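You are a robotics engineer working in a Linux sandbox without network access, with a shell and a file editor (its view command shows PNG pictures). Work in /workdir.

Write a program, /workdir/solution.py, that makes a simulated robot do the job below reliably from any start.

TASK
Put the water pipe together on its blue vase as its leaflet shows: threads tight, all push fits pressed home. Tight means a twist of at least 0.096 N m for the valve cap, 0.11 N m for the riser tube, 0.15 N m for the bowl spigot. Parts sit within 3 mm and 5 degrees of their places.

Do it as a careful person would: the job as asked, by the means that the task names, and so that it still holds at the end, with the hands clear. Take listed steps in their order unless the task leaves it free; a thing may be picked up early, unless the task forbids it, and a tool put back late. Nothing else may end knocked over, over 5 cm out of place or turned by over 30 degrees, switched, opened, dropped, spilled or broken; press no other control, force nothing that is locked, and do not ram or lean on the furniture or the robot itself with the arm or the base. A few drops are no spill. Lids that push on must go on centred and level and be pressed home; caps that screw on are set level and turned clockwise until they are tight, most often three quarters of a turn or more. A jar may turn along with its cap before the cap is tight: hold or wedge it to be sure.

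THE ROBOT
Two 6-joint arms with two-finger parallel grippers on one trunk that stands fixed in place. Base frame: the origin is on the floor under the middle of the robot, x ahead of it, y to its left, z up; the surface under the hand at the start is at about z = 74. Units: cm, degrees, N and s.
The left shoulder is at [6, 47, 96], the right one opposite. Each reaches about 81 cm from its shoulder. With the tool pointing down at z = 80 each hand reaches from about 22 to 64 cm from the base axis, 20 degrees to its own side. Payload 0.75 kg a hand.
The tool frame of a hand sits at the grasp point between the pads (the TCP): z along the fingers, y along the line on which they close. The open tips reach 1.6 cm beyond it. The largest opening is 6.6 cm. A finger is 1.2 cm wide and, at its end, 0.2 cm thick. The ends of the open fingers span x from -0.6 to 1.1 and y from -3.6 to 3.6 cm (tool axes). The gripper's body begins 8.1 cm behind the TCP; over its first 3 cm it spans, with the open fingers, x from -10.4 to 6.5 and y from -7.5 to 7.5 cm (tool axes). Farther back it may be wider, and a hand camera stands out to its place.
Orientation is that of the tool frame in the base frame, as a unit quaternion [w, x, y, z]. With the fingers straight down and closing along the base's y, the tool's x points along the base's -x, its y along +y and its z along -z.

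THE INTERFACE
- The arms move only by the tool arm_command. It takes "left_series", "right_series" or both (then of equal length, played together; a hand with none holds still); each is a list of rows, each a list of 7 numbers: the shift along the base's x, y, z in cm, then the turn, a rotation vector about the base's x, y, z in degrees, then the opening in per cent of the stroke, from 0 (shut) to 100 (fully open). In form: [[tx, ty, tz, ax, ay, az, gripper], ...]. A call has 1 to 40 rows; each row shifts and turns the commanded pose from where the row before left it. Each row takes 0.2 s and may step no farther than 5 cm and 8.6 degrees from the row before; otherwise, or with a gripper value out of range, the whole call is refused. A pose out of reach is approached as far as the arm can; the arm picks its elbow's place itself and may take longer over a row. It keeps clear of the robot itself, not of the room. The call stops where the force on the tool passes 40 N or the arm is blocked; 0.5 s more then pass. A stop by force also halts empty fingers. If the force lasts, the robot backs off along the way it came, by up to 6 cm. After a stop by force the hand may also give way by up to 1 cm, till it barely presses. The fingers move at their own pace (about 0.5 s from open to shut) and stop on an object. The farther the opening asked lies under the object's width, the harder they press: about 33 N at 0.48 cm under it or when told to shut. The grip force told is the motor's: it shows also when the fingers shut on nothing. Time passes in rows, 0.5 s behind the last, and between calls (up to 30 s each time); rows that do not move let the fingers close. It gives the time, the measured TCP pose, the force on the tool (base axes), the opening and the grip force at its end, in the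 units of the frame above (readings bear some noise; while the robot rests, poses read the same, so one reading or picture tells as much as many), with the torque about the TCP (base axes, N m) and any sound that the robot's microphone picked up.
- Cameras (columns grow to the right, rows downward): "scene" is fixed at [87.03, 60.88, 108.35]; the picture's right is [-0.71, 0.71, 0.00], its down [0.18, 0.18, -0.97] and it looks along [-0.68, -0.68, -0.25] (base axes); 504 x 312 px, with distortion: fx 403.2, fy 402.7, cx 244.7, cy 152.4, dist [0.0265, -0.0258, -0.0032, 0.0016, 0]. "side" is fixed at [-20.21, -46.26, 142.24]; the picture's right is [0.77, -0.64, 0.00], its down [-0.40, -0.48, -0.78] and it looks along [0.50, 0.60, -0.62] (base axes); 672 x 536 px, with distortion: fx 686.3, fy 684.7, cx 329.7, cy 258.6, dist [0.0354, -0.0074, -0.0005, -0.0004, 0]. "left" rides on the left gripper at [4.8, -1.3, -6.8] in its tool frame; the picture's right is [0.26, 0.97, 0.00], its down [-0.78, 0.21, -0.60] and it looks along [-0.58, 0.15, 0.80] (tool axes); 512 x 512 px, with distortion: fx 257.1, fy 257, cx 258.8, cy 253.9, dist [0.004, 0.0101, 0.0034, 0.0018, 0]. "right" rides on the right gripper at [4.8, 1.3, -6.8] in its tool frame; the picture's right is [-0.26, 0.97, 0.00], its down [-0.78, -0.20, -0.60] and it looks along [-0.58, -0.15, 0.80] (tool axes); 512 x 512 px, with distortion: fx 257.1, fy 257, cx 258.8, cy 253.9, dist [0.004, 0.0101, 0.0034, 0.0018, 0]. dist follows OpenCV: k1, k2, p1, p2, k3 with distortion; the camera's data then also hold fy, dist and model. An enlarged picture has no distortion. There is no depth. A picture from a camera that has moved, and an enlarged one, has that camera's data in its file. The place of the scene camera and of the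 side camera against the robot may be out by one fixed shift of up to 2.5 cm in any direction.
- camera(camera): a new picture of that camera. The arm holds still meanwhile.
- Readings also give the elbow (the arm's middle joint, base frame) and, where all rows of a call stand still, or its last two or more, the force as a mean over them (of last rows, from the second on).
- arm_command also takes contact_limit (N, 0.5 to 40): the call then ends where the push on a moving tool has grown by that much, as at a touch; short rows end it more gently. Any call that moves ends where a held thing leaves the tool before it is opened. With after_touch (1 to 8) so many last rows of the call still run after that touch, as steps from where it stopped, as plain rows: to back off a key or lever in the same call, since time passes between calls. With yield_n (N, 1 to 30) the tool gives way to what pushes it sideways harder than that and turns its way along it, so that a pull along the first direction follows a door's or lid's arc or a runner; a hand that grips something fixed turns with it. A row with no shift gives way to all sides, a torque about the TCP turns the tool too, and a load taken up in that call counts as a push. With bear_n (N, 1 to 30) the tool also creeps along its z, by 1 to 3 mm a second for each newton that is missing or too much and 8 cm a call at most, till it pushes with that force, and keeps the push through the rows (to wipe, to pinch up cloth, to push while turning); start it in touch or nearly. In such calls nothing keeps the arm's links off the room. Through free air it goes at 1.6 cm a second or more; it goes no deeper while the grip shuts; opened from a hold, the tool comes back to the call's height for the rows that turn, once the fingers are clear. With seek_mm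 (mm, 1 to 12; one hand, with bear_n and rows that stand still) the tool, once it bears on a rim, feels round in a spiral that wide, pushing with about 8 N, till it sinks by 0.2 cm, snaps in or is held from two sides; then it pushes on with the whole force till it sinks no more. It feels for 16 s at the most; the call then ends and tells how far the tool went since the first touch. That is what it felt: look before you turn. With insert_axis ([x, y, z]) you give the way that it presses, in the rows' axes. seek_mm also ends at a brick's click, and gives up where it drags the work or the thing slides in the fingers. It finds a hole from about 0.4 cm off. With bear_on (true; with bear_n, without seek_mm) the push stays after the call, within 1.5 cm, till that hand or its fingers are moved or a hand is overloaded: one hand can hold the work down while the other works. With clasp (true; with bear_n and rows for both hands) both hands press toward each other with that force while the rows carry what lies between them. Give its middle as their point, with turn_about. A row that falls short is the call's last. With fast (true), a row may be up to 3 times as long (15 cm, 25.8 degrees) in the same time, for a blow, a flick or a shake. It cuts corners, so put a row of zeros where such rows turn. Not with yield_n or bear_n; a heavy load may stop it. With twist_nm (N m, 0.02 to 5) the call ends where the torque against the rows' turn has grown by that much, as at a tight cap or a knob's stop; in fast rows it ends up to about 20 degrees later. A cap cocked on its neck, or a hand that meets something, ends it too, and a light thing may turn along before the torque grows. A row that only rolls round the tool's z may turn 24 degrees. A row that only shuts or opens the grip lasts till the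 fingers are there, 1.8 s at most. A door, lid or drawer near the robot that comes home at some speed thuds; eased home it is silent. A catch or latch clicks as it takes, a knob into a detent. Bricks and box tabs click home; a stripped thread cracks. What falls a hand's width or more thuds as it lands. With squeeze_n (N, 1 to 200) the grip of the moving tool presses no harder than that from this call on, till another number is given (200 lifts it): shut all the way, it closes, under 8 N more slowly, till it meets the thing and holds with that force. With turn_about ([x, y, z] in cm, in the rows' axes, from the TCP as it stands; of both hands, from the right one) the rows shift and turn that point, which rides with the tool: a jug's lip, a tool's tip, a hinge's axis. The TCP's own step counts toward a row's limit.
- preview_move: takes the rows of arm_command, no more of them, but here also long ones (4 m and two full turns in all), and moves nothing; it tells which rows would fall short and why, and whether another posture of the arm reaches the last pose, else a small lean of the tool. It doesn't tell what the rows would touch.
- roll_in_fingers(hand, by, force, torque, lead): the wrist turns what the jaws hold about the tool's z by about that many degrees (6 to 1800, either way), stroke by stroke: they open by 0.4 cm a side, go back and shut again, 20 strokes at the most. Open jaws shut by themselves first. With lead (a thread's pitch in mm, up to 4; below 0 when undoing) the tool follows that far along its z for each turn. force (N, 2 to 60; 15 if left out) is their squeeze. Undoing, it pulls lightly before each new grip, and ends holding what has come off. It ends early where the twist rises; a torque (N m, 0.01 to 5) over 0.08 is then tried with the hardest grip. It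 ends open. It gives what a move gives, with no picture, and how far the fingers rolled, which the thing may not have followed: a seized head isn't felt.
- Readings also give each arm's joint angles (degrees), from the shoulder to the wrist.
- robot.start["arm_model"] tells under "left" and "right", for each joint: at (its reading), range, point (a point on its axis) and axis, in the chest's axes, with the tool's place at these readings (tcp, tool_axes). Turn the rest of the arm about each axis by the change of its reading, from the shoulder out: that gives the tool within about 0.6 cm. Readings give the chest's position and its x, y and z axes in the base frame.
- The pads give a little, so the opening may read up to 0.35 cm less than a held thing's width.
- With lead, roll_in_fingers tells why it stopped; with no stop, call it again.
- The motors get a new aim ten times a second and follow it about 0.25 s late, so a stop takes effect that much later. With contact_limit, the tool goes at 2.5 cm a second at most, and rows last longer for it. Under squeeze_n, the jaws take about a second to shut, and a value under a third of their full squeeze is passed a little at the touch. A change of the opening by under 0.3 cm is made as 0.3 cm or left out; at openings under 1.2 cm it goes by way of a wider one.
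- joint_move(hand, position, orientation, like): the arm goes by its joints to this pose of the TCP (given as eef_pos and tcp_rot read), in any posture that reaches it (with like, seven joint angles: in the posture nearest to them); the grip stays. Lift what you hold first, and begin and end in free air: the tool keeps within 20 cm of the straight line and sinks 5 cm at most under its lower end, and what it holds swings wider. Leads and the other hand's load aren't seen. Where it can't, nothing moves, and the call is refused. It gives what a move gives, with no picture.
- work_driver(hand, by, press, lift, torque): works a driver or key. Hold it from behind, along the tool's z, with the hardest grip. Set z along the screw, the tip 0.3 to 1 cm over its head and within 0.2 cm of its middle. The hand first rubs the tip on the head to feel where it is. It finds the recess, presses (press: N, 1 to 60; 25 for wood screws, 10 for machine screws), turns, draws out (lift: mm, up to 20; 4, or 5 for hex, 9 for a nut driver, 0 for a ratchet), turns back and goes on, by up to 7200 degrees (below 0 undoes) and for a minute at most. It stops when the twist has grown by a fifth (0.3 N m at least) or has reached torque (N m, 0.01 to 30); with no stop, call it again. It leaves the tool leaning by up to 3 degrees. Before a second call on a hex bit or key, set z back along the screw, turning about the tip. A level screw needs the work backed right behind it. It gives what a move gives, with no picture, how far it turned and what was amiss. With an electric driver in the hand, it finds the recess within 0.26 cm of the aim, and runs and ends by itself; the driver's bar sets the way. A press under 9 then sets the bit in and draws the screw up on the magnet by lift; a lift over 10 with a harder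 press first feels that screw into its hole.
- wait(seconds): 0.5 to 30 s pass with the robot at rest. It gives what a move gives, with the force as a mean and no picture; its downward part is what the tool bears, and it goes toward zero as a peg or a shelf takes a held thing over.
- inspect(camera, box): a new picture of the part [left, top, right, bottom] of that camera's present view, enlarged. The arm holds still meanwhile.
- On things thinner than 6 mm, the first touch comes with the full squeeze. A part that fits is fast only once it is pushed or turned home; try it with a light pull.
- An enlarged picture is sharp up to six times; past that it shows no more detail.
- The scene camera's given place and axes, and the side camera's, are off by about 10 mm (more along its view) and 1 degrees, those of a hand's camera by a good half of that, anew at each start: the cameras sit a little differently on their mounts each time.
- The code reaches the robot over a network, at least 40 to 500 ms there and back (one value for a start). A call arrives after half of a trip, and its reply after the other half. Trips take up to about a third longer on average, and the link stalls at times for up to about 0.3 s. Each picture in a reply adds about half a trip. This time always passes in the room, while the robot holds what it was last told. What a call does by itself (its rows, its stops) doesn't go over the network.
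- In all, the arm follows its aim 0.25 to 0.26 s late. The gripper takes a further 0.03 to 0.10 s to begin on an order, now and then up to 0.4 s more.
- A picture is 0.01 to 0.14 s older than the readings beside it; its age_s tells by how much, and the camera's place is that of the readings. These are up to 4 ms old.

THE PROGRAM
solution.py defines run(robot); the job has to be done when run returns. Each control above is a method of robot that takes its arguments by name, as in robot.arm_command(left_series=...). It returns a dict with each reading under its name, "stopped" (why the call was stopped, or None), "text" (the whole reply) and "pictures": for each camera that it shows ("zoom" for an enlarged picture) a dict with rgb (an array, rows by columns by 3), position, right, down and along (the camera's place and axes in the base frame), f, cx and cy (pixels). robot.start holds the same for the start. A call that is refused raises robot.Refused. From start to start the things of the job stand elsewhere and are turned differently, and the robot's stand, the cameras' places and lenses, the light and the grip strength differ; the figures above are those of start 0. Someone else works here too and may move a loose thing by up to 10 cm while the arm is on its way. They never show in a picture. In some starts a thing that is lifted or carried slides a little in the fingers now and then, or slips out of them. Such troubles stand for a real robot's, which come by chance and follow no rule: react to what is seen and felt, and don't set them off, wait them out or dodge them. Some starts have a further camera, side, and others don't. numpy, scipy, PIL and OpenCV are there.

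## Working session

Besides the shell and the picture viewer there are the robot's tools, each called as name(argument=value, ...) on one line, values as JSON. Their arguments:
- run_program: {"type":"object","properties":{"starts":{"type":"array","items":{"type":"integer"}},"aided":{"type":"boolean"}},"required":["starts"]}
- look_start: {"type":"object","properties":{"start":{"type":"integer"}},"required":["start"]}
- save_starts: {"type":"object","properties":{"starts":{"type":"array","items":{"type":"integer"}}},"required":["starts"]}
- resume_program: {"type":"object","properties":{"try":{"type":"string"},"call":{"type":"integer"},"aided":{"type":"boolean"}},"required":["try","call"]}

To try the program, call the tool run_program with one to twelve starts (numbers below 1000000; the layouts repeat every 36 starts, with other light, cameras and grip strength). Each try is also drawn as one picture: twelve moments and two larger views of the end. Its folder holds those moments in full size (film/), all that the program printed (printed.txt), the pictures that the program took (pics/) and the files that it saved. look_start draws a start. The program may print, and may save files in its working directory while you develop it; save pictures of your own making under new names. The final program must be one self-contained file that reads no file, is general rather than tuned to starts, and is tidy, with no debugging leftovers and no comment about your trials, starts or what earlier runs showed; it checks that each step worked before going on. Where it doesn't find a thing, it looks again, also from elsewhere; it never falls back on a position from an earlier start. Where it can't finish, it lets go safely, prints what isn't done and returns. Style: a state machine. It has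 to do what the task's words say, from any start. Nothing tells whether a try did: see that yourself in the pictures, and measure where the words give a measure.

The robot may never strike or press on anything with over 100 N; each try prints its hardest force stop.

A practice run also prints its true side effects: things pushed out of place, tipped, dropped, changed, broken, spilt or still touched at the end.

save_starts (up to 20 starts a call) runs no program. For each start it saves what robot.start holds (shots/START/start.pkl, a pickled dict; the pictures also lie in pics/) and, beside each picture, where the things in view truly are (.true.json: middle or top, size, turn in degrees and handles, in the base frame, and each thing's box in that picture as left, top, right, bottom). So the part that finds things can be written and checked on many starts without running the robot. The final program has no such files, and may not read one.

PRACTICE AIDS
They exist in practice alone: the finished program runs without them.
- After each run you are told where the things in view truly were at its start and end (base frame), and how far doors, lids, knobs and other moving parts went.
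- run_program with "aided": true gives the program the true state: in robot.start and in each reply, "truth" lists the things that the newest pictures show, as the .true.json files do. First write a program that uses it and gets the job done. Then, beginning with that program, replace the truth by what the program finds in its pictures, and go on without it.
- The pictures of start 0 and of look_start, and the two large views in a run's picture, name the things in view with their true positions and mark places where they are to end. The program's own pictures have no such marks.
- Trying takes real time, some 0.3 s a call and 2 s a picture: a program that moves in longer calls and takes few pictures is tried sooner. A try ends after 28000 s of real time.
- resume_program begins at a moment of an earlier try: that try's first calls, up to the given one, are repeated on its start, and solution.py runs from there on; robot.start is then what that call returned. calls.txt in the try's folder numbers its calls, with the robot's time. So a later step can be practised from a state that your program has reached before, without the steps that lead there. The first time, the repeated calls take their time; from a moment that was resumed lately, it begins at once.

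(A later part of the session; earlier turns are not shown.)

```bash
cd /workdir/dev; cat src/a_geom.py src/b_shapes.py
```

```text
import functools
import itertools
import math
import operator

import cv2
import numpy as np
from scipy import ndimage
from scipy.optimize import least_squares, linear_sum_assignment
from scipy.spatial import ConvexHull, cKDTree
from scipy.spatial.transform import Rotation

# ---------------------------------------------------------------- geometry

EX, EY, EZ = np.eye(3)
HANDS = ("left", "right")
OTHER = {"left": "right", "right": "left"}
norm = np.linalg.norm
first = operator.itemgetter(0)


def unit(v):
    v = np.asarray(v, float)
    return v / np.maximum(norm(v, axis=-1, keepdims=True), 1e-12)


def cross(a, b):
    a, b = np.asarray(a, float), np.asarray(b, float)
    return a[..., [1, 2, 0]] * b[..., [2, 0, 1]] - a[..., [2, 0, 1]] * b[..., [1, 2, 0]]


def rot(vector):
    """Rotation matrix of a rotation vector in degrees."""
    return cv2.Rodrigues(np.radians(np.asarray(vector, float)))[0]


def rotvec(R):
    return Rotation.from_matrix(R).as_rotvec(degrees=True)


def angle(a, b):
    return math.degrees(math.acos(min(1.0, max(-1.0, float(unit(a) @ unit(b))))))


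def swing(a, b):
    """The shortest rotation that takes direction a to direction b."""
    axis = cross(a, b)
    if norm(axis) < 1e-9:
        axis = cross(a, EX if abs(unit(a)[0]) < 0.9 else EY)
    return rot(unit(axis) * angle(a, b))


def wrap(degrees):
    return (degrees + 180.0) % 360.0 - 180.0


def heading(v):
    return math.degrees(math.atan2(v[1], v[0]))


def level(degrees):
    """The level unit vector with this heading."""
    return np.array([math.cos(math.radians(degrees)), math.sin(math.radians(degrees)), 0.0])


class Pose:
    """A rigid placement: rotation R and origin p."""

    def __init__(self, R=np.eye(3), p=(0, 0, 0)):
        self.R, self.p = np.array(R, float), np.array(p, float)

    def __matmul__(self, other):
        if isinstance(other, Pose):
            return Pose(self.R @ other.R, self.R @ other.p + self.p)
        return np.asarray(other, float) @ self.R.T + self.p

    @property
    def inv(self):
        return Pose(self.R.T, -self.R.T @ self.p)

    @property
    def axis(self):
        return self.R[:, 2]

    def shifted(self, by):
        return Pose(self.R, self.p + by)

    def turned(self, R, about):
        return Pose(R @ self.R, R @ (self.p - about) + about)

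    def toward(self, other, share):
        return Pose(rot(rotvec(other.R @ self.R.T) * share) @ self.R, self.p + (other.p - self.p) * share)


def difference(pose, other, point):
    """The shift of a body point (cm) and the turn (degrees) from the other pose to this one."""
    return np.r_[pose @ point - other @ point, np.degrees(cv2.Rodrigues(pose.R @ other.R.T)[0].ravel())]


def nudged(pose, change, point):
    return pose.turned(rot(change[3:]), pose @ point).shifted(change[:3])


def spun_like(pose, other):
    """A round thing's pose, turned about its own axis to be as like the other pose as it can."""
    return Pose(swing(other.axis, pose.axis) @ other.R, pose.p)


def tool_axes(azimuth, tilt=0.0, roll=0.0):
    """Fingers down, then leaning by tilt so that they point toward azimuth, then rolled."""
    return rot(EZ * azimuth) @ rot(EY * (180.0 - tilt)) @ rot(EZ * roll)


def turns(axis, a):
    """A stack of rotations by the angles a (radians) about y (axis 1) or z (axis 2)."""
    R = np.zeros(np.shape(a) + (3, 3))
    i, j = (2, 0) if axis == 1 else (0, 1)
    R[..., axis, axis] = 1.0
    R[..., i, i] = R[..., j, j] = np.cos(a)
    R[..., j, i] = np.sin(a)
    R[..., i, j] = -R[..., j, i]
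    return R


class Kinematics:
    """One arm: waist, shoulder, elbow and a three-joint wrist. Takes single postures or stacks."""

    MOVING = [0, 1, 3, 4, 5, 6]

    def __init__(self, start, hand):
        model = start["arm_model"][hand]
        chest = np.array(start["chest position"])
        point = np.array(model["point"]) + chest
        self.side = float(np.sign(model["axis"][0][2]))
        self.limits = np.array(model["range"])[self.MOVING]
        self.shoulder = point[1]
        upper = point[3] - point[1]
        self.upper = norm(upper)
        self.fore = norm(point[5] - point[3])
        self.hand = norm(np.array(model["tcp"]) + chest - point[5])
        out = upper @ level(self.side * model["at"][0])
        self.crank = math.atan2(out, upper[2]) - math.radians(model["at"][1])
        self.signs = np.array([self.side, 1, 1, self.side, 1, self.side])

    def chain(self, q):
        """Tool axes, TCP, elbow, wrist and the six joint axes."""
        a = np.moveaxis(np.radians(q) * self.signs, -1, 0)
        waist = turns(2, a[0])
        fore = waist @ turns(1, a[1] + a[2])
        rolled = fore @ turns(2, a[3])
        R = rolled @ turns(1, a[4]) @ turns(2, a[5])
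        elbow = self.shoulder + self.upper * (waist @ turns(1, a[1] + self.crank))[..., 2]
        wrist = elbow + self.fore * fore[..., 2]
        axes = np.stack([waist[..., 2], waist[..., 1], waist[..., 1], fore[..., 2], rolled[..., 1], R[..., 2]], -2)
        return R, wrist + self.hand * R[..., 2], elbow, wrist, axes * self.signs[:, None]

    def forward(self, q):
        return Pose(*self.chain(q)[:2])

    def jacobian(self, q, point=None):
        """Shift of a point on the tool (cm) and the tool's turn (degrees) for each degree of each joint."""
        _, tcp, elbow, wrist, axes = self.chain(q)
        on = np.array([self.shoulder, self.shoulder, elbow, wrist, wrist, wrist])
        return np.vstack([np.radians(cross(axes, (tcp if point is None else point) - on)).T, axes.T])

    def weights(self, q):
        """About the torque (N m) that the arm's own weight puts on each joint."""
        R, tcp, elbow, wrist, axes = self.chain(q)
        middles = np.array([(self.shoulder + elbow) / 2, (elbow + wrist) / 2, tcp + R @ [-1.2, 0, -12]])
        masses = np.array([[0.8, 0.7, 0.9]] * 2 + [[0, 0.7, 0.9]] + [[0, 0, 0.9]] * 3)
        on = np.array([self.shoulder, self.shoulder, elbow, wrist, wrist, wrist])
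        return 0.098 * (cross(masses @ middles - masses.sum(1)[:, None] * on, -EZ) * axes).sum(1)

    def refined(self, q, doubt, pose, precision):
        """Joint angles known to within doubt, sharpened by a reading of the tool's pose (cm, degrees)."""
        weight = np.repeat(precision, 3) ** -2.0
        J = self.jacobian(q)
        miss = difference(pose, self.forward(q), np.zeros(3))
        return q + np.linalg.solve(J.T * weight @ J + np.eye(6) / doubt ** 2, J.T @ (weight * miss))

    def inverse(self, R, p, near=None):
        """Joint angles, and the room (degrees) left to the nearest limit; below 0 it is out of reach."""
        w = p - self.hand * R[..., 2] - self.shoulder
        out, far = np.hypot(w[..., 0], w[..., 1]), norm(w, axis=-1)
        bend = np.arccos(np.clip((far ** 2 - self.upper ** 2 - self.fore ** 2) / (2 * self.upper * self.fore), -1, 1))
        lean = np.arctan2(out, w[..., 2]) - np.arctan2(self.fore * np.sin(bend), self.upper + self.fore * np.cos(bend))
        waist = np.arctan2(w[..., 1], w[..., 0])
        M = np.swapaxes(turns(2, waist) @ turns(1, lean + bend), -1, -2) @ R
        roll = np.arctan2(M[..., 1, 2], M[..., 0, 2])
        pitch = np.arccos(np.clip(M[..., 2, 2], -1, 1))
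        spin = np.arctan2(M[..., 1, 0] - M[..., 0, 1], M[..., 0, 0] + M[..., 1, 1]) - roll
        q = wrap(np.degrees(np.stack([waist, lean - self.crank, bend + self.crank, roll, pitch, spin], -1)) * self.signs)
        flipped = wrap(q * [1, 1, 1, 1, -1, 1] + [0, 0, 0, 180, 0, 180])
        aim = 0.0 if near is None else np.asarray(near)[..., 3]
        q = np.where((abs(flipped[..., 3] - aim) < abs(q[..., 3] - aim))[..., None], flipped, q)
        room = np.minimum(q - self.limits[:, 0], self.limits[:, 1] - q).min(-1)
        return q, np.minimum(room, np.degrees(bend) - 10.0 - 10.0 * np.maximum(far - self.upper - self.fore, 0))


# ---------------------------------------------------------------- solids that the cameras look for

SOFT = "soft"


class Solid:
    def rough(self):
        return self.surface(0.5)[0]


class Lathe(Solid):
    """A solid of revolution about z. The profile (r, z) runs out along the foot, up the side and back in.

    A corner given as (r, z, SOFT) shows no line of its own; marks are further rings that do show one.
    """

    def __init__(self, profile, at=(0, 0), marks=()):
        self.profile = np.array([corner[:2] for corner in profile], float)
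        self.at = np.array([at[0], at[1], 0.0])
        self.marks = np.array(marks, float).reshape(-1, 2)
        self.a, self.b = self.profile, np.roll(self.profile, -1, 0)
        along = unit(self.b - self.a)
        self.normal = along[:, ::-1] * [1, -1]
        self.before = np.roll(self.normal, 1, 0)
        self.sharp = np.array([len(corner) == 2 for corner in profile])

    def edges(self, eye, step):
        """Points on rims and flanks: place, tangent, outward direction, and whether they lie on an outline."""
        eye = eye - self.at
        rho, facing = math.hypot(eye[0], eye[1]) + 1e-9, math.atan2(eye[1], eye[0])
        rings = np.vstack([self.a, self.marks])
        outward = np.tile([[0.7, 0.7]], (len(self.marks), 1))
        first, second = np.vstack([self.before, outward]), np.vstack([self.normal, outward])
        sharp = np.r_[self.sharp, np.ones(len(self.marks), bool)]
        i, share = spread(2 * math.pi * rings[:, 0] / step)
        phi = share * 2 * math.pi
        sight = np.stack([rho * np.cos(phi) - rings[i, 0], eye[2] - rings[i, 1]], 1)
        front, also = (first[i] * sight).sum(1) > 0, (second[i] * sight).sum(1) > 0
        keep = (front != also) | (sharp[i] & front)
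        i, phi, outline = i[keep], phi[keep] + facing, (front != also)[keep]
        rims = (revolve(rings[i], phi), np.stack([-np.sin(phi), np.cos(phi), 0 * phi], 1),
                revolve(unit(first[i] + second[i]), phi), outline)
        cosine = (self.a[:, 0] - self.normal[:, 1] * (eye[2] - self.a[:, 1]) / np.maximum(self.normal[:, 0], 1e-6)) / rho
        length = norm(self.b - self.a, axis=1) * ((self.normal[:, 0] > 0.02) & (abs(cosine) < 1))
        i, share = spread(length / step)
        phi = facing + np.r_[np.arccos(cosine[i]), -np.arccos(cosine[i])]
        i, share = np.r_[i, i], np.r_[share, share][:, None]
        flanks = (revolve(self.a[i] + (self.b - self.a)[i] * share, phi), revolve(unit(self.b - self.a)[i], phi),
                  revolve(self.normal[i], phi), np.ones(len(i), bool))
        place, tangent, out, outline = (np.concatenate(pair) for pair in zip(rims, flanks))
        return place + self.at, tangent, out, outline

    def hides(self, points, eye):
        p = points - self.at
        d = eye - points
        nr, nz = self.normal.T
        u = (self.normal * self.a).sum(1) - p[:, 2:] * nz
        v = -d[:, 2:] * nz
        dd, pd, pp = ((x[:, :2] * y[:, :2]).sum(1)[:, None] for x, y in ((d, d), (p, d), (p, p)))
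        A, B, C = nr ** 2 * dd - v * v, nr ** 2 * pd - u * v, nr ** 2 * pp - u * u
        A = np.where(abs(A) < 1e-12, 1e-12, A)
        root = np.sqrt(np.maximum(B * B - A * C, 0))
        hit = np.zeros(len(p), bool)
        run = self.b - self.a
        for t in ((-B - root) / A, (-B + root) / A):
            r = np.sqrt(np.maximum(pp + t * (2 * pd + t * dd), 0)) - self.a[:, 0]
            z = p[:, 2:] + t * d[:, 2:] - self.a[:, 1]
            s = r * run[:, 0] + z * run[:, 1]
            hit |= ((t > 0) & (t < 1) & (s > 0) & (s < (run ** 2).sum(1)) & (abs(r * nr + z * nz) < 1e-4)).any(1)
        return hit

    def surface(self, step):
        i, share = spread(norm(self.b - self.a, axis=1) / step + 0.5)
        rings = self.a[i] + (self.b - self.a)[i] * share[:, None]
        j, share = spread(2 * math.pi * rings[:, 0] / step)
        return revolve(rings[j], share * 2 * math.pi) + self.at, revolve(self.normal[i][j], share * 2 * math.pi)


class Hull(Solid):
    """A convex solid, given by its corners."""

    def __init__(self, corners, crease=50.0):
        hull = ConvexHull(np.array(corners, float))
        self.triangles = hull.points[hull.simplices]
        self.normals = hull.equations[:, :3]
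        self.planes = np.unique(hull.equations.round(6), axis=0)
        rows = [(*hull.points[np.delete(hull.simplices[f], k)], self.normals[f], self.normals[g])
                for f, beside in enumerate(hull.neighbors) for k, g in enumerate(beside)
                if g > f and self.normals[f] @ self.normals[g] < 0.9999]
        self.a, self.b, self.first, self.second = np.array(rows).transpose(1, 0, 2)
        self.sharp = (self.first * self.second).sum(1) < math.cos(math.radians(crease))

    def edges(self, eye, step):
        front, also = ((eye - self.a) * self.first).sum(1) > 0, ((eye - self.a) * self.second).sum(1) > 0
        i, share = spread(norm(self.b - self.a, axis=1) / step * ((front != also) | (self.sharp & front)))
        run = (self.b - self.a)[i]
        return self.a[i] + run * share[:, None], unit(run), unit(self.first + self.second)[i], (front != also)[i]

    def hides(self, points, eye):
        here = points @ self.planes[:, :3].T + self.planes[:, 3]
        change = here - (self.planes[:, :3] @ eye + self.planes[:, 3])
        t = here / np.where(abs(change) < 1e-9, 1e-9, change)
        return np.where(change > -1e-9, t, 0).max(1, initial=0) < np.where(change <= -1e-9, t, 1).min(1, initial=1)

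    def surface(self, step):
        low, high = self.triangles.min((0, 1)), self.triangles.max((0, 1))
        grid = np.stack(np.meshgrid(*(np.linspace(a, b, int((b - a) / step) + 2) for a, b in zip(low, high))), -1)
        grid = grid.reshape(-1, 3)
        height = grid @ self.planes[:, :3].T + self.planes[:, 3]
        near = abs(height.max(1)) < 0.45 * step
        normal = self.planes[height.argmax(1)[near], :3]
        return grid[near] - normal * height.max(1)[near, None], normal


def spread(counts):
    """For items cut into about these many pieces: each piece's item, and the share of the item at its middle."""
    counts = np.round(counts).astype(int)
    i = np.repeat(np.arange(len(counts)), counts)
    return i, (np.arange(len(i)) - (np.cumsum(counts) - counts)[i] + 0.5) / counts[i]


def revolve(rz, phi):
    return np.stack([rz[:, 0] * np.cos(phi), rz[:, 0] * np.sin(phi), rz[:, 1]], 1)


def block(x, y, z, bevel=0.0):
    corners = np.array(list(itertools.product(x, y, z)), float)
    inward = np.sign(corners.mean(0) - corners) * bevel
    return Hull(np.vstack([corners + inward * (1 - axis) for axis in np.eye(3)]) if bevel else corners)


def peg(radius, z, at=(0, 0)):
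    return Lathe([(0, z[0]), (radius, z[0]), (radius, z[1]), (0, z[1])], at)


class Shape:
    """A rigid thing made of solids."""

    def __init__(self, *solids):
        self.solids = solids
        self.round = len(solids) == 1 and isinstance(solids[0], Lathe)
        self.samples = {}

    def edges(self, eye, step):
        found = [np.concatenate(x) for x in zip(*(solid.edges(eye, step) for solid in self.solids))]
        seen = ~self.hides(found[0] + 0.02 * found[2], eye)
        return [x[seen] for x in found]

    def hides(self, points, eye):
        return np.any([solid.hides(points, eye) for solid in self.solids], 0)

    def surface(self, step):
        if step not in self.samples:
            self.samples[step] = [np.concatenate(x) for x in zip(*(solid.surface(step) for solid in self.solids))]
        return self.samples[step]

    def facing(self, eye):
        """Points on the side that an eye sees."""
        points, normals = self.surface(max(0.25, round(self.radius / 9, 1)))
        points = (points + 0.02 * normals)[(unit(eye - points) * normals).sum(1) > 0.3]
        return points[~self.hides(points, eye)]

    def middle(self):
        points = self.surface(0.25)[0]
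        return np.array([0, 0, (points[:, 2].min() + points[:, 2].max()) / 2])

    def radius(self):
        return norm(self.surface(0.25)[0] - self.middle, axis=1).max()
```

```bash
cd /workdir/dev; cat src/c_parts.py src/d_vision.py
```

```text
# ---------------------------------------------------------------- the kit (cm; z runs up each part as it is fitted)

S = SOFT
PORT = 4.11
TIP = 1.6
TABLE = 74.0
SHAPES = {
    "vase": Shape(Lathe([(0, 0), (5.05, 0), (5.89, 0.85, S), (6.02, 2.7, S), (5.35, 5.0, S), (3.74, 6.98, S),
                         (2.635, 8.61), (2.635, 10.5), (2.195, 10.5), (2.15, 10.2, S), (2.15, 8.0, S), (0, 8.0)],
                        marks=[(6.02, 1.98), (6.05, 2.62)])),
    "white seal": Shape(Lathe([(1.7, 0), (2.05, 0), (2.125, 0.2, S), (2.125, 1.6), (2.65, 1.6), (2.65, 2.5),
                               (1.8, 2.5), (1.7, 2.2, S)])),
    "hub": Shape(Lathe([(0, 0), (0.42, 0), (0.5, 0.2, S), (0.5, 6.68), (1.5, 6.68), (1.69, 7.08, S), (1.69, 8.5),
                        (2.44, 8.5), (2.595, 8.66), (2.595, 10.6), (0.39, 10.6), (0.39, 11.35, S), (0.3, 11.45),
                        (0, 11.45)]),
                 block((-5.37, 5.37), (-1.2, 1.2), (9.02, 10.59), 0.12),
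                 Lathe([(0, 10.6), (0.89, 10.6), (0.89, 11.92), (0.7, 11.92), (0.7, 10.7, S), (0, 10.7)], (-PORT, 0)),
                 Lathe([(0, 10.6), (1.15, 10.6), (1.15, 12.11), (0.9, 12.11), (0.9, 10.7, S), (0, 10.7)], (PORT, 0))),
    "ball": Shape(Lathe([(0.6 * math.sin(a), 0.6 - 0.6 * math.cos(a), S) for a in np.linspace(0, math.pi, 13)])),
    "black seal": Shape(Lathe([(0.5, 0), (0.75, 0), (0.812, 0.2, S), (0.812, 1.0), (1.148, 1.0), (1.148, 1.8),
                               (0.612, 1.8), (0.5, 1.5, S)])),
    "valve cap": Shape(Lathe([(0, 0), (1.29, 0), (1.29, 1.8), (1.095, 2.0), (0, 2.0)])),
    "hose spigot": Shape(Lathe([(0, 0), (0.39, 0), (0.49, 0.23, S), (0.49, 1.3), (0.8, 1.3), (0.94, 1.44), (0.94, 2.36),
                                (0.8, 2.5), (0.66, 2.5), (0.66, 3.81, S), (0.48, 4.1), (0, 4.1)],
                               marks=[(0.685, z) for z in (2.89, 3.09, 3.39, 3.59)])),
    "riser": Shape(Lathe([(0, 0.9), (0.4, 0.9, S), (0.4, 0.2, S), (0.5, 0), (1.396, 0), (1.396, 1.5), (0.496, 1.5),
                          (0.496, 7.39, S), (0.39, 7.51), (0.39, 8.25, S), (0.28, 8.4), (0, 8.4)])),
    "collar": Shape(Lathe([(0.53, 0), (1.783, 0), (1.783, 0.31, S), (1.095, 2.6), (0.53, 2.6)])),
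    "bead": Shape(Lathe([(0.54, 0.2, S), (0.63, 0), (1.08, 0), (1.76, 0.7, S), (1.91, 1.5, S), (1.76, 2.3, S),
                         (1.08, 3.0), (0.63, 3.0), (0.54, 2.8, S)])),
    "dish": Shape(Lathe([(0.54, 0), (4.98, 0), (5.99, 1.59), (5.72, 1.59), (4.79, 0.26), (0.54, 0.26)])),
    "bowl spigot": Shape(Lathe([(0, 0.9), (0.4, 0.9, S), (0.4, 0.2, S), (0.5, 0), (1.348, 0), (1.348, 1.3), (0.79, 1.3),
                                (0.79, 2.6, S), (0.694, 2.8), (0, 2.8)], marks=[(0.393, 2.81)])),
    "orange seal": Shape(Lathe([(0.815, 0), (1.597, 0), (1.597, 0.79), (1.177, 0.79), (1.177, 1.68, S), (1.08, 2.0),
                                (0.815, 2.0)])),
    "head": Shape(Lathe([(0, 0), (1.787, 0), (1.787, 1.77, S), (1.688, 2.4), (2.687, 3.8), (2.687, 5.2), (2.228, 5.2),
                         (2.228, 3.7), (0, 3.7)])),
    "lid": Shape(Lathe([(0, 0), (2.05, 0), (2.05, 0.65), (2.8, 0.65), (2.8, 0.95), (1.73, 1.58, S), (0.4, 1.62),
                        (0.4, 2.09), (0.57, 2.09), (0.885, 2.39), (0.885, 2.98), (0.6, 3.29), (0, 3.29)])),
    "rack": Shape(block((-2.48, 2.48), (-8.5, 8.5), (0, 0.7)), block((2.48, 5.65), (-2.4, 2.4), (0, 0.7)),
                  block((5.65, 10.47), (-2.41, 2.41), (0, 8.75)), peg(1.76, (8.65, 8.75), (8.06, 0)),
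                  peg(0.6, (0.7, 2.3)), peg(0.3, (0.7, 1.88), (0, 6.27)), peg(0.3, (0.7, 1.88), (0, -6.27))),
    "block": Shape(block((-2.0, 2.0), (-2.0, 2.0), (0, 2.0)), peg(0.55, (1.9, 2.0))),
}

FIXTURES = ("rack", "block")

# Ranges of hue, saturation and brightness against the table, and the things that show them.
PAINTS = {
    "blue": ((190, 225), (0.25, 1.0), (0.2, 3.0), ["vase"]),
    "wood": ((24, 34), (0.3, 0.75), (0.3, 3.0), ["rack", "block"]),
    "clay": ((10, 19), (0.45, 0.85), (0.25, 3.0), ["head"]),
    "green": ((120, 165), (0.2, 1.0), (0.2, 3.0), ["bead"]),
    "orange": ((17, 25), (0.58, 1.0), (0.25, 3.0), ["orange seal"]),
    "red": ((-8, 10), (0.5, 1.0), (0.3, 3.0), ["ball"]),
    "brass": ((33, 55), (0.3, 1.0), (0.25, 3.0), ["collar", "bowl spigot", "valve cap"]),
    "white": ((15, 90), (0.03, 0.22), (0.45, 4.0), ["white seal"]),
    "steel": ((-60, 300), (0.0, 0.14), (0.0, 4.0), ["dish", "hub", "lid", "riser", "hose spigot"]),
    "black": ((-60, 300), (0.0, 0.25), (0.0, 0.5), ["black seal"]),
}
PAINT = {name: paint for paint, (*_, names) in PAINTS.items() for name in names}


def painted(colour, paint):
    low, high = np.array(PAINTS[paint][:3]).T
    return ((colour >= low) & (colour <= high)).all(-1)


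@functools.lru_cache(None)
def rests(name):
    """The ways in which a thing can rest on the table, as poses with its middle above the origin."""
    shape = SHAPES[name]
    points = shape.surface(0.1 if shape.radius < 5 else 0.25)[0]
    leans = [np.eye(3)]
    if name == "hub":
        leans += [rot(EY * 90) @ rot(EZ * spin) for spin in (90, 73, 107)] + [rot(EY * 180)]
    elif name not in FIXTURES + ("ball", "vase"):
        corners = np.vstack([shape.solids[0].profile, shape.solids[0].profile * [-1, 1]])
        hull, weight = ConvexHull(corners), np.array([0, points[:, 2].mean()])
        for (a, b), (nr, nz, _) in zip(corners[hull.simplices], hull.equations):
            if nr > -1e-6 and nz > -0.99 and norm(b - a) > 0.6 and -0.3 < unit(b - a) @ (weight - a) < norm(b - a) + 0.3:
                leans.append(swing([nr, 0, nz], -EZ))
    return [Pose(R, [*-(R @ shape.middle)[:2], TABLE - (points @ R[2]).min()]) for R in leans]


@functools.lru_cache(40)
def fingers(width):
    """The fingers at this opening, in the tool's frame: their wedge-shaped ends, and their roots."""
    tip = [(x, y, TIP) for x in (-0.16, 0.82) for y in (0, 0.155)]
    waist = [(-1.85, 0.46, -3.07), (-1.95, 2.22, -3.07), (1.74, 0.51, -3.07), (1.74, 2.24, -3.07)]
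    root = [(x, y, z) for x, z in [(-1.9, -2.9), (1.75, -2.9), (2.4, -3.9), (2.7, -4.7), (-2.7, -5.3), (2.1, -7.3),
                                   (-2.1, -7.3)] for y in (0.25 - 0.07 * z, 2.5 if z < -3 else 2.2)]
    return [Shape(*(Hull([(x, side * (width / 2 + y), z) for x, y, z in corners], crease=179) for side in (1, -1)))
            for corners in (tip + waist, root)]


RAIL = block((-2.4, 2.4), (-7.5, 7.5), (-9.7, -7.3))
HAND = Shape(RAIL, block((-3.2, 2.6), (-3, 3), (-22, -9.7)), block((-10.4, -3.2), (-2.2, 2.2), (-14.2, -10)),
             block((2.4, 6.5), (-2.3, 2.3), (-8.8, -6.3)))


# ---------------------------------------------------------------- fitting solids to pictures

class View:
    """A picture without distortion. Its pose is the camera's, with x right, y down and z ahead."""

    BINS = 12

    def __init__(self, rgb, f, cx, cy, pose):
        self.rgb, self.f, self.centre, self.pose = rgb, f, np.array([cx, cy], float), pose
        self.size = np.array(rgb.shape[1::-1])
        self.smaller, self.source = {1: self}, (self, 1)

    @classmethod
    def of(cls, picture):
        rgb, f, cx, cy = np.asarray(picture["rgb"], np.uint8), picture["f"], picture["cx"], picture["cy"]
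        if picture.get("dist") is not None:
            lens = np.array([[f, 0, cx], [0, picture.get("fy", f), cy], [0, 0, 1]])
            plain = np.array([[f, 0, cx], [0, f, cy], [0, 0, 1]])
            maps = cv2.initUndistortRectifyMap(lens, np.array(picture["dist"], float), None, plain,
                                               rgb.shape[1::-1], cv2.CV_32FC1)
            rgb = cv2.remap(rgb, *maps, cv2.INTER_CUBIC, borderMode=cv2.BORDER_REPLICATE)
        axes = np.array([picture["right"], picture["down"], picture["along"]], float).T
        return cls(rgb, f, cx, cy, Pose(Rotation.from_matrix(axes).as_matrix(), picture["position"]))

    def shrunk(self, factor):
        factor = int(np.clip(round(factor), 1, 8))
        if factor not in self.smaller:
            self.smaller[factor] = View(pooled(self.rgb, factor), self.f / factor,
                                        *((self.centre + 0.5) / factor - 0.5), self.pose)
            self.smaller[factor].source = self, factor
        return self.smaller[factor]

    def project(self, points):
        return self.f * points[..., :2] / np.maximum(points[..., 2:], 0.1) + self.centre

    def ray(self, uv):
        xy = (np.asarray(uv, float) - self.centre) / self.f
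        return unit(np.concatenate([xy, np.ones_like(xy[..., :1])], -1))

    def holds(self, uv, margin=2):
        return ((uv >= margin) & (uv <= self.size - 1 - margin)).all(-1)

    def tone(self):
        """The colours on a scale on which equal contrasts count alike in light and shade."""
        return cv2.GaussianBlur(100 * np.log(self.rgb.astype(np.float32) + 40), (0, 0), 0.7)

    def colour(self):
        """Hue (degrees), saturation and brightness, balanced so that the grey table is neutral and of brightness 1."""
        rgb = cv2.GaussianBlur(self.rgb.astype(np.float32) + 2, (0, 0), 1.0)
        some = rgb[::4, ::4].reshape(-1, 3)
        grey = some[(some.min(1) > 0.8 * some.max(1)) & (some[:, 1] > 0.45 * np.percentile(some[:, 1], 85))]
        table = np.median(grey, 0) if len(grey) > 0.03 * len(some) else np.full(3, 120, np.float32)
        hsv = cv2.cvtColor(rgb / table, cv2.COLOR_RGB2HSV)
        hsv[..., 0] = (hsv[..., 0] + 60) % 360 - 60
        return hsv

    def grain(self):
        """The picture's noise, as the slope that it causes where the picture is smoothest."""
        slope = (self.tone[:, 2:] - self.tone[:, :-2]) / 2
        rough = cv2.blur(((slope - cv2.blur(slope, (7, 7))) ** 2).mean(2), (15, 15))
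        return max(math.sqrt(np.percentile(rough[::5, ::5], 25)), 0.1)

    def crisp(self):
        """The pixels on crisp edges, which soft shadows and highlights lack: rows, columns, clearness, direction."""
        gx, gy = (cv2.Sobel(self.tone, cv2.CV_32F, 1 - k, k, scale=0.125) for k in (0, 1))
        sx, sy = (g - cv2.GaussianBlur(g, (0, 0), 2.5) for g in (gx, gy))
        mean = np.full((1, 3), 1 / 3, np.float32)
        xx, xy, yy, own = (cv2.transform(x, mean) for x in (gx * gx, gx * gy, gy * gy, gx * sx + gy * sy))
        slope = np.sqrt(xx + yy) + 1e-6
        own = np.minimum(1.5 * own / slope, slope)
        v, u = np.nonzero((own > 1.8 * self.grain)[1:-1, 1:-1])
        v, u = v + 1, u + 1
        direction = np.arctan2(*(cv2.blur(x, (3, 3))[v, u] for x in (2 * xy, xx - yy))) / 2
        du, dv = np.round(np.cos(direction)).astype(int), np.round(np.sin(direction)).astype(int)
        ridge = (slope[v, u] >= slope[v + dv, u + du]) & (slope[v, u] >= slope[v - dv, u - du])
        v, u = v[ridge], u[ridge]
        return v, u, 1 / (1 + (2.6 * self.grain / own[v, u]) ** 4 + (0.7 / own[v, u]) ** 2), direction[ridge]

    def response(self):
        """For each edge direction, how clearly each pixel lies on or beside such an edge (0 to 1)."""
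        source, factor = self.source
        v, u, clear, direction = source.crisp
        maps = []
        for k in range(self.BINS):
            full = np.zeros(source.size[::-1], np.float32)
            full[v, u] = clear * np.maximum(np.cos(2 * direction - 2 * math.pi * k / self.BINS), 0) ** 4
            maps.append(np.tanh(3.5 * factor * cv2.GaussianBlur(pooled(full, factor), (0, 0), 1.0)))
        return np.stack(maps)


def pooled(image, factor):
    h, w = image.shape[0] // factor, image.shape[1] // factor
    return cv2.resize(image[:h * factor, :w * factor], (w, h), interpolation=cv2.INTER_AREA)


def sample(image, uv):
    uv = uv.astype(np.float32)
    return cv2.remap(image, uv[..., 0], uv[..., 1], cv2.INTER_LINEAR, borderMode=cv2.BORDER_REPLICATE)


class Outline:
    """The edges of a shape as a view would show them. Poses are in the camera's frame."""

    def __init__(self, view, shape, pose, blockers=(), spacing=3.0):
        step = spacing * max((pose @ shape.middle)[2], 3.0) / view.f
        place, tangent, _, outline = shape.edges(pose.inv.p, max(step, shape.radius / 70))
        points, tangent = pose @ place, tangent @ pose.R.T
        seen = view.holds(view.project(points)) & (points[:, 2] > 0.5)
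        seen[seen] = ~hidden(points[seen], blockers)
        self.share = seen.mean() if len(seen) else 0.0
        self.points, tangent, self.outer = points[seen], tangent[seen], outline[seen]
        self.uv = view.project(self.points)
        self.normal = unit(view.project(self.points + 0.01 * tangent) - self.uv)[:, ::-1] * [1, -1]
        self.weight = np.where(self.outer, 1.0, 0.7)
        self.length = len(self.uv) * max(step, shape.radius / 70)
        self.breadth = min(2.5, 0.25 * spacing / step)


def hidden(points, blockers):
    """Which points in the camera's frame lie behind one of these placed shapes."""
    behind = np.zeros(len(points), bool)
    for shape, pose in blockers:
        if not behind.all():
            behind[~behind] = shape.hides(pose.inv @ points[~behind], pose.inv.p)
    return behind


def in_line(shape, pose, other, where):
    a, b = pose @ shape.middle, where @ other.middle
    if norm(b) <= other.radius or norm(a) <= shape.radius:
        return True
    cone = math.degrees(math.asin(shape.radius / norm(a)) + math.asin(other.radius / norm(b)))
    return angle(a, b) < cone and norm(b) - other.radius < norm(a) + shape.radius


def slide(view, outline, reach):
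    """The score of an outline at every shift of up to reach pixels."""
    total = np.zeros((2 * reach + 1, 2 * reach + 1), np.float32)
    bins = np.round(np.arctan2(outline.normal[:, 1], outline.normal[:, 0]) / math.pi * View.BINS).astype(int) % View.BINS
    response, (w, h) = view.response, view.size
    corners = np.round(outline.uv).astype(int) - reach
    for (u, v), k, weight in zip(corners.tolist(), bins.tolist(), outline.weight.tolist()):
        u0, v0, u1, v1 = max(u, 0), max(v, 0), min(u + 2 * reach + 1, w), min(v + 2 * reach + 1, h)
        total[v0 - v:v1 - v, u0 - u:u1 - u] += weight * response[k, v0:v1, u0:u1]
    return total / (outline.weight.sum() + 3.0) * min(1.0, 0.5 + outline.share)


def search(view, shape, pose, reach, blockers=(), keep=1):
    """The best places for a shape within reach cm across the line of sight, as (score, pose)."""
    middle = pose @ shape.middle
    small = view.shrunk(view.f / middle[2] * min(shape.radius, 2.5) / 22)
    outline = Outline(small, shape, pose, blockers, 2.0)
    pixels = int(np.clip(reach * small.f / middle[2], 2, 150))
    score = slide(small, outline, pixels)
    v, u = np.nonzero(score >= cv2.dilate(score, np.ones((7, 7), np.uint8)))
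    value = score[v, u] - 0.04 * ((u - pixels) ** 2 + (v - pixels) ** 2) / pixels ** 2
    found = []
    for i in np.argsort(-value)[:keep]:
        ray = small.ray(small.project(middle) + [u[i] - pixels, v[i] - pixels])
        found.append((float(value[i]), pose.turned(swing(middle, ray), np.zeros(3))))
    return found


def edges_near(view, outline, reach, most=5):
    """For each outline point, the offsets (pixels) of the clearest edges along its normal, and their clearness."""
    steps = np.arange(-reach - 4, reach + 5)
    across = outline.uv[:, None] + outline.normal[:, None] * steps[:, None]
    along = outline.normal[:, None, ::-1] * [1, -1]
    lines = [sample(view.tone, across + k * along) for k in outline.breadth * np.array([-1, -0.5, 0, 0.5, 1])]
    mean = sum(lines) / 5
    rise = (mean[:, 2:] - mean[:, :-2]) / 2
    slope = np.sqrt((rise ** 2).mean(2))
    low, mid, high = slope[:, 2:-4], slope[:, 3:-3] + 1e-6, slope[:, 4:-2]
    own = np.clip(mid - (rise[:, 3:-3] * (rise[:, :-6] + rise[:, 6:])).mean(2) / (2 * mid), 1e-3, mid + 1e-3)
    askew = (((lines[4] - lines[0])[:, 4:-4] / (2 * outline.breadth)) ** 2).mean(2)
    clear = ((mid >= low) & (mid > high)) / (1 + (2.0 * view.grain / own) ** 4 + 0.35 / own + 8 * askew / mid ** 2)
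    offset = steps[4:-4] + np.clip(0.5 * (high - low) / np.maximum(2 * mid - low - high, 1e-6), -0.5, 0.5)
    best = np.argsort(-clear * np.exp(-0.3 * (offset / reach) ** 2), 1)[:, :most]
    return np.take_along_axis(offset, best, 1), np.take_along_axis(clear, best, 1)


class Fit:
    """A shape drawn onto the edges of a view, starting from a guess whose covariance is doubt (cm, degrees)."""

    def __init__(self, view, shape, guess, blockers, doubt, begin=None):
        self.view, self.shape, self.pose, self.blockers = view, shape, begin or guess, blockers
        self.score, self.share, self.root, self.rest = 0.0, 0.0, np.zeros((6, 6)), np.zeros(6)
        prior = np.linalg.inv(doubt)
        size = view.f / max((guess @ shape.middle)[2], 3.0) * min(shape.radius, 2.5)
        self.fine = max(1.0, size / 110)
        for width in (size / 18, size / 40, size / 80, 0):
            if not self.improve(max(width, self.fine), guess, prior):
                self.score = 0.0
                break

    def improve(self, width, guess, prior):
        outline = self.outline = Outline(self.view, self.shape, self.pose, self.blockers, max(3.0, 1.5 * width))
        if len(outline.uv) < 8:
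            return False
        offset, clear = edges_near(self.view, outline, int(2.5 * width) + 1)
        X, n = outline.points, outline.normal
        pull = np.c_[n, -(n * X[:, :2]).sum(1) / X[:, 2]] * self.view.f / X[:, 2:]
        J = np.c_[pull, np.radians(cross(X - self.pose @ self.shape.middle, pull))]
        strayed = difference(self.pose, guess, self.shape.middle)
        change = np.zeros(6)
        for scale in np.linspace(width, max(0.6 * width, self.fine), 6):
            votes = clear * np.exp(-0.5 * (((J @ change)[:, None] - offset) / scale) ** 2) + 1e-9
            aim = (votes ** 2 * offset).sum(1) / (votes ** 2).sum(1)
            weight = outline.weight * votes.max(1) * min(1.0, 40.0 / len(X)) / (0.7 * scale) ** 2
            H, g = J.T @ (J * weight[:, None]), J.T @ (weight * aim)
            change = np.linalg.solve(H + prior, g - prior @ strayed)
        self.pose = nudged(self.pose, change, self.shape.middle)
        self.agreement = votes.max(1)
        self.score = float((self.agreement * outline.weight).sum() / (outline.weight.sum() + 2.0))
        self.share = outline.share
        self.root = np.linalg.cholesky(H + 1e-6 * np.eye(6)).T
        self.rest = np.linalg.solve(self.root.T, g - H @ change)
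        return True

    def misfit(self, pose):
        """Six numbers, in standard deviations, that tell how badly another pose suits the same edges."""
        if self.shape.round:
            pose = spun_like(pose, self.pose)
        return self.root @ difference(pose, self.pose, self.shape.middle) - self.rest


def find(view, shape, guess, blockers, doubt):
    """The best fit of a shape anywhere that the doubt about the guess allows."""
    blockers = [blocker for blocker in blockers if in_line(shape, guess, *blocker)]
    middle = guess @ shape.middle
    sight, deviation = unit(middle), np.sqrt(np.diag(doubt))
    unlike = math.hypot(math.sqrt(sight @ doubt[:3, :3] @ sight) / norm(middle), math.radians(deviation[3:].max()))
    count = int(min((unlike * max(shape.radius, 2.5) / 0.09) ** 2, 24))
    changes = np.random.default_rng(0).multivariate_normal(np.zeros(6), 1.5 * doubt, count)
    changes[:, :3] = np.outer(changes[:, :3] @ sight, sight)
    starts = sorted((found for change in [np.zeros(6), *changes] for found in search(
        view, shape, nudged(guess, change, shape.middle), 3 * deviation[:3].max(), blockers, 2)), key=first, reverse=True)
    fits = [Fit(view, shape, guess, blockers, doubt, pose) for score, pose in starts[:3] if score >= starts[0][0] - 0.1]
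    return max(fits, key=lambda fit: fit.score)
```

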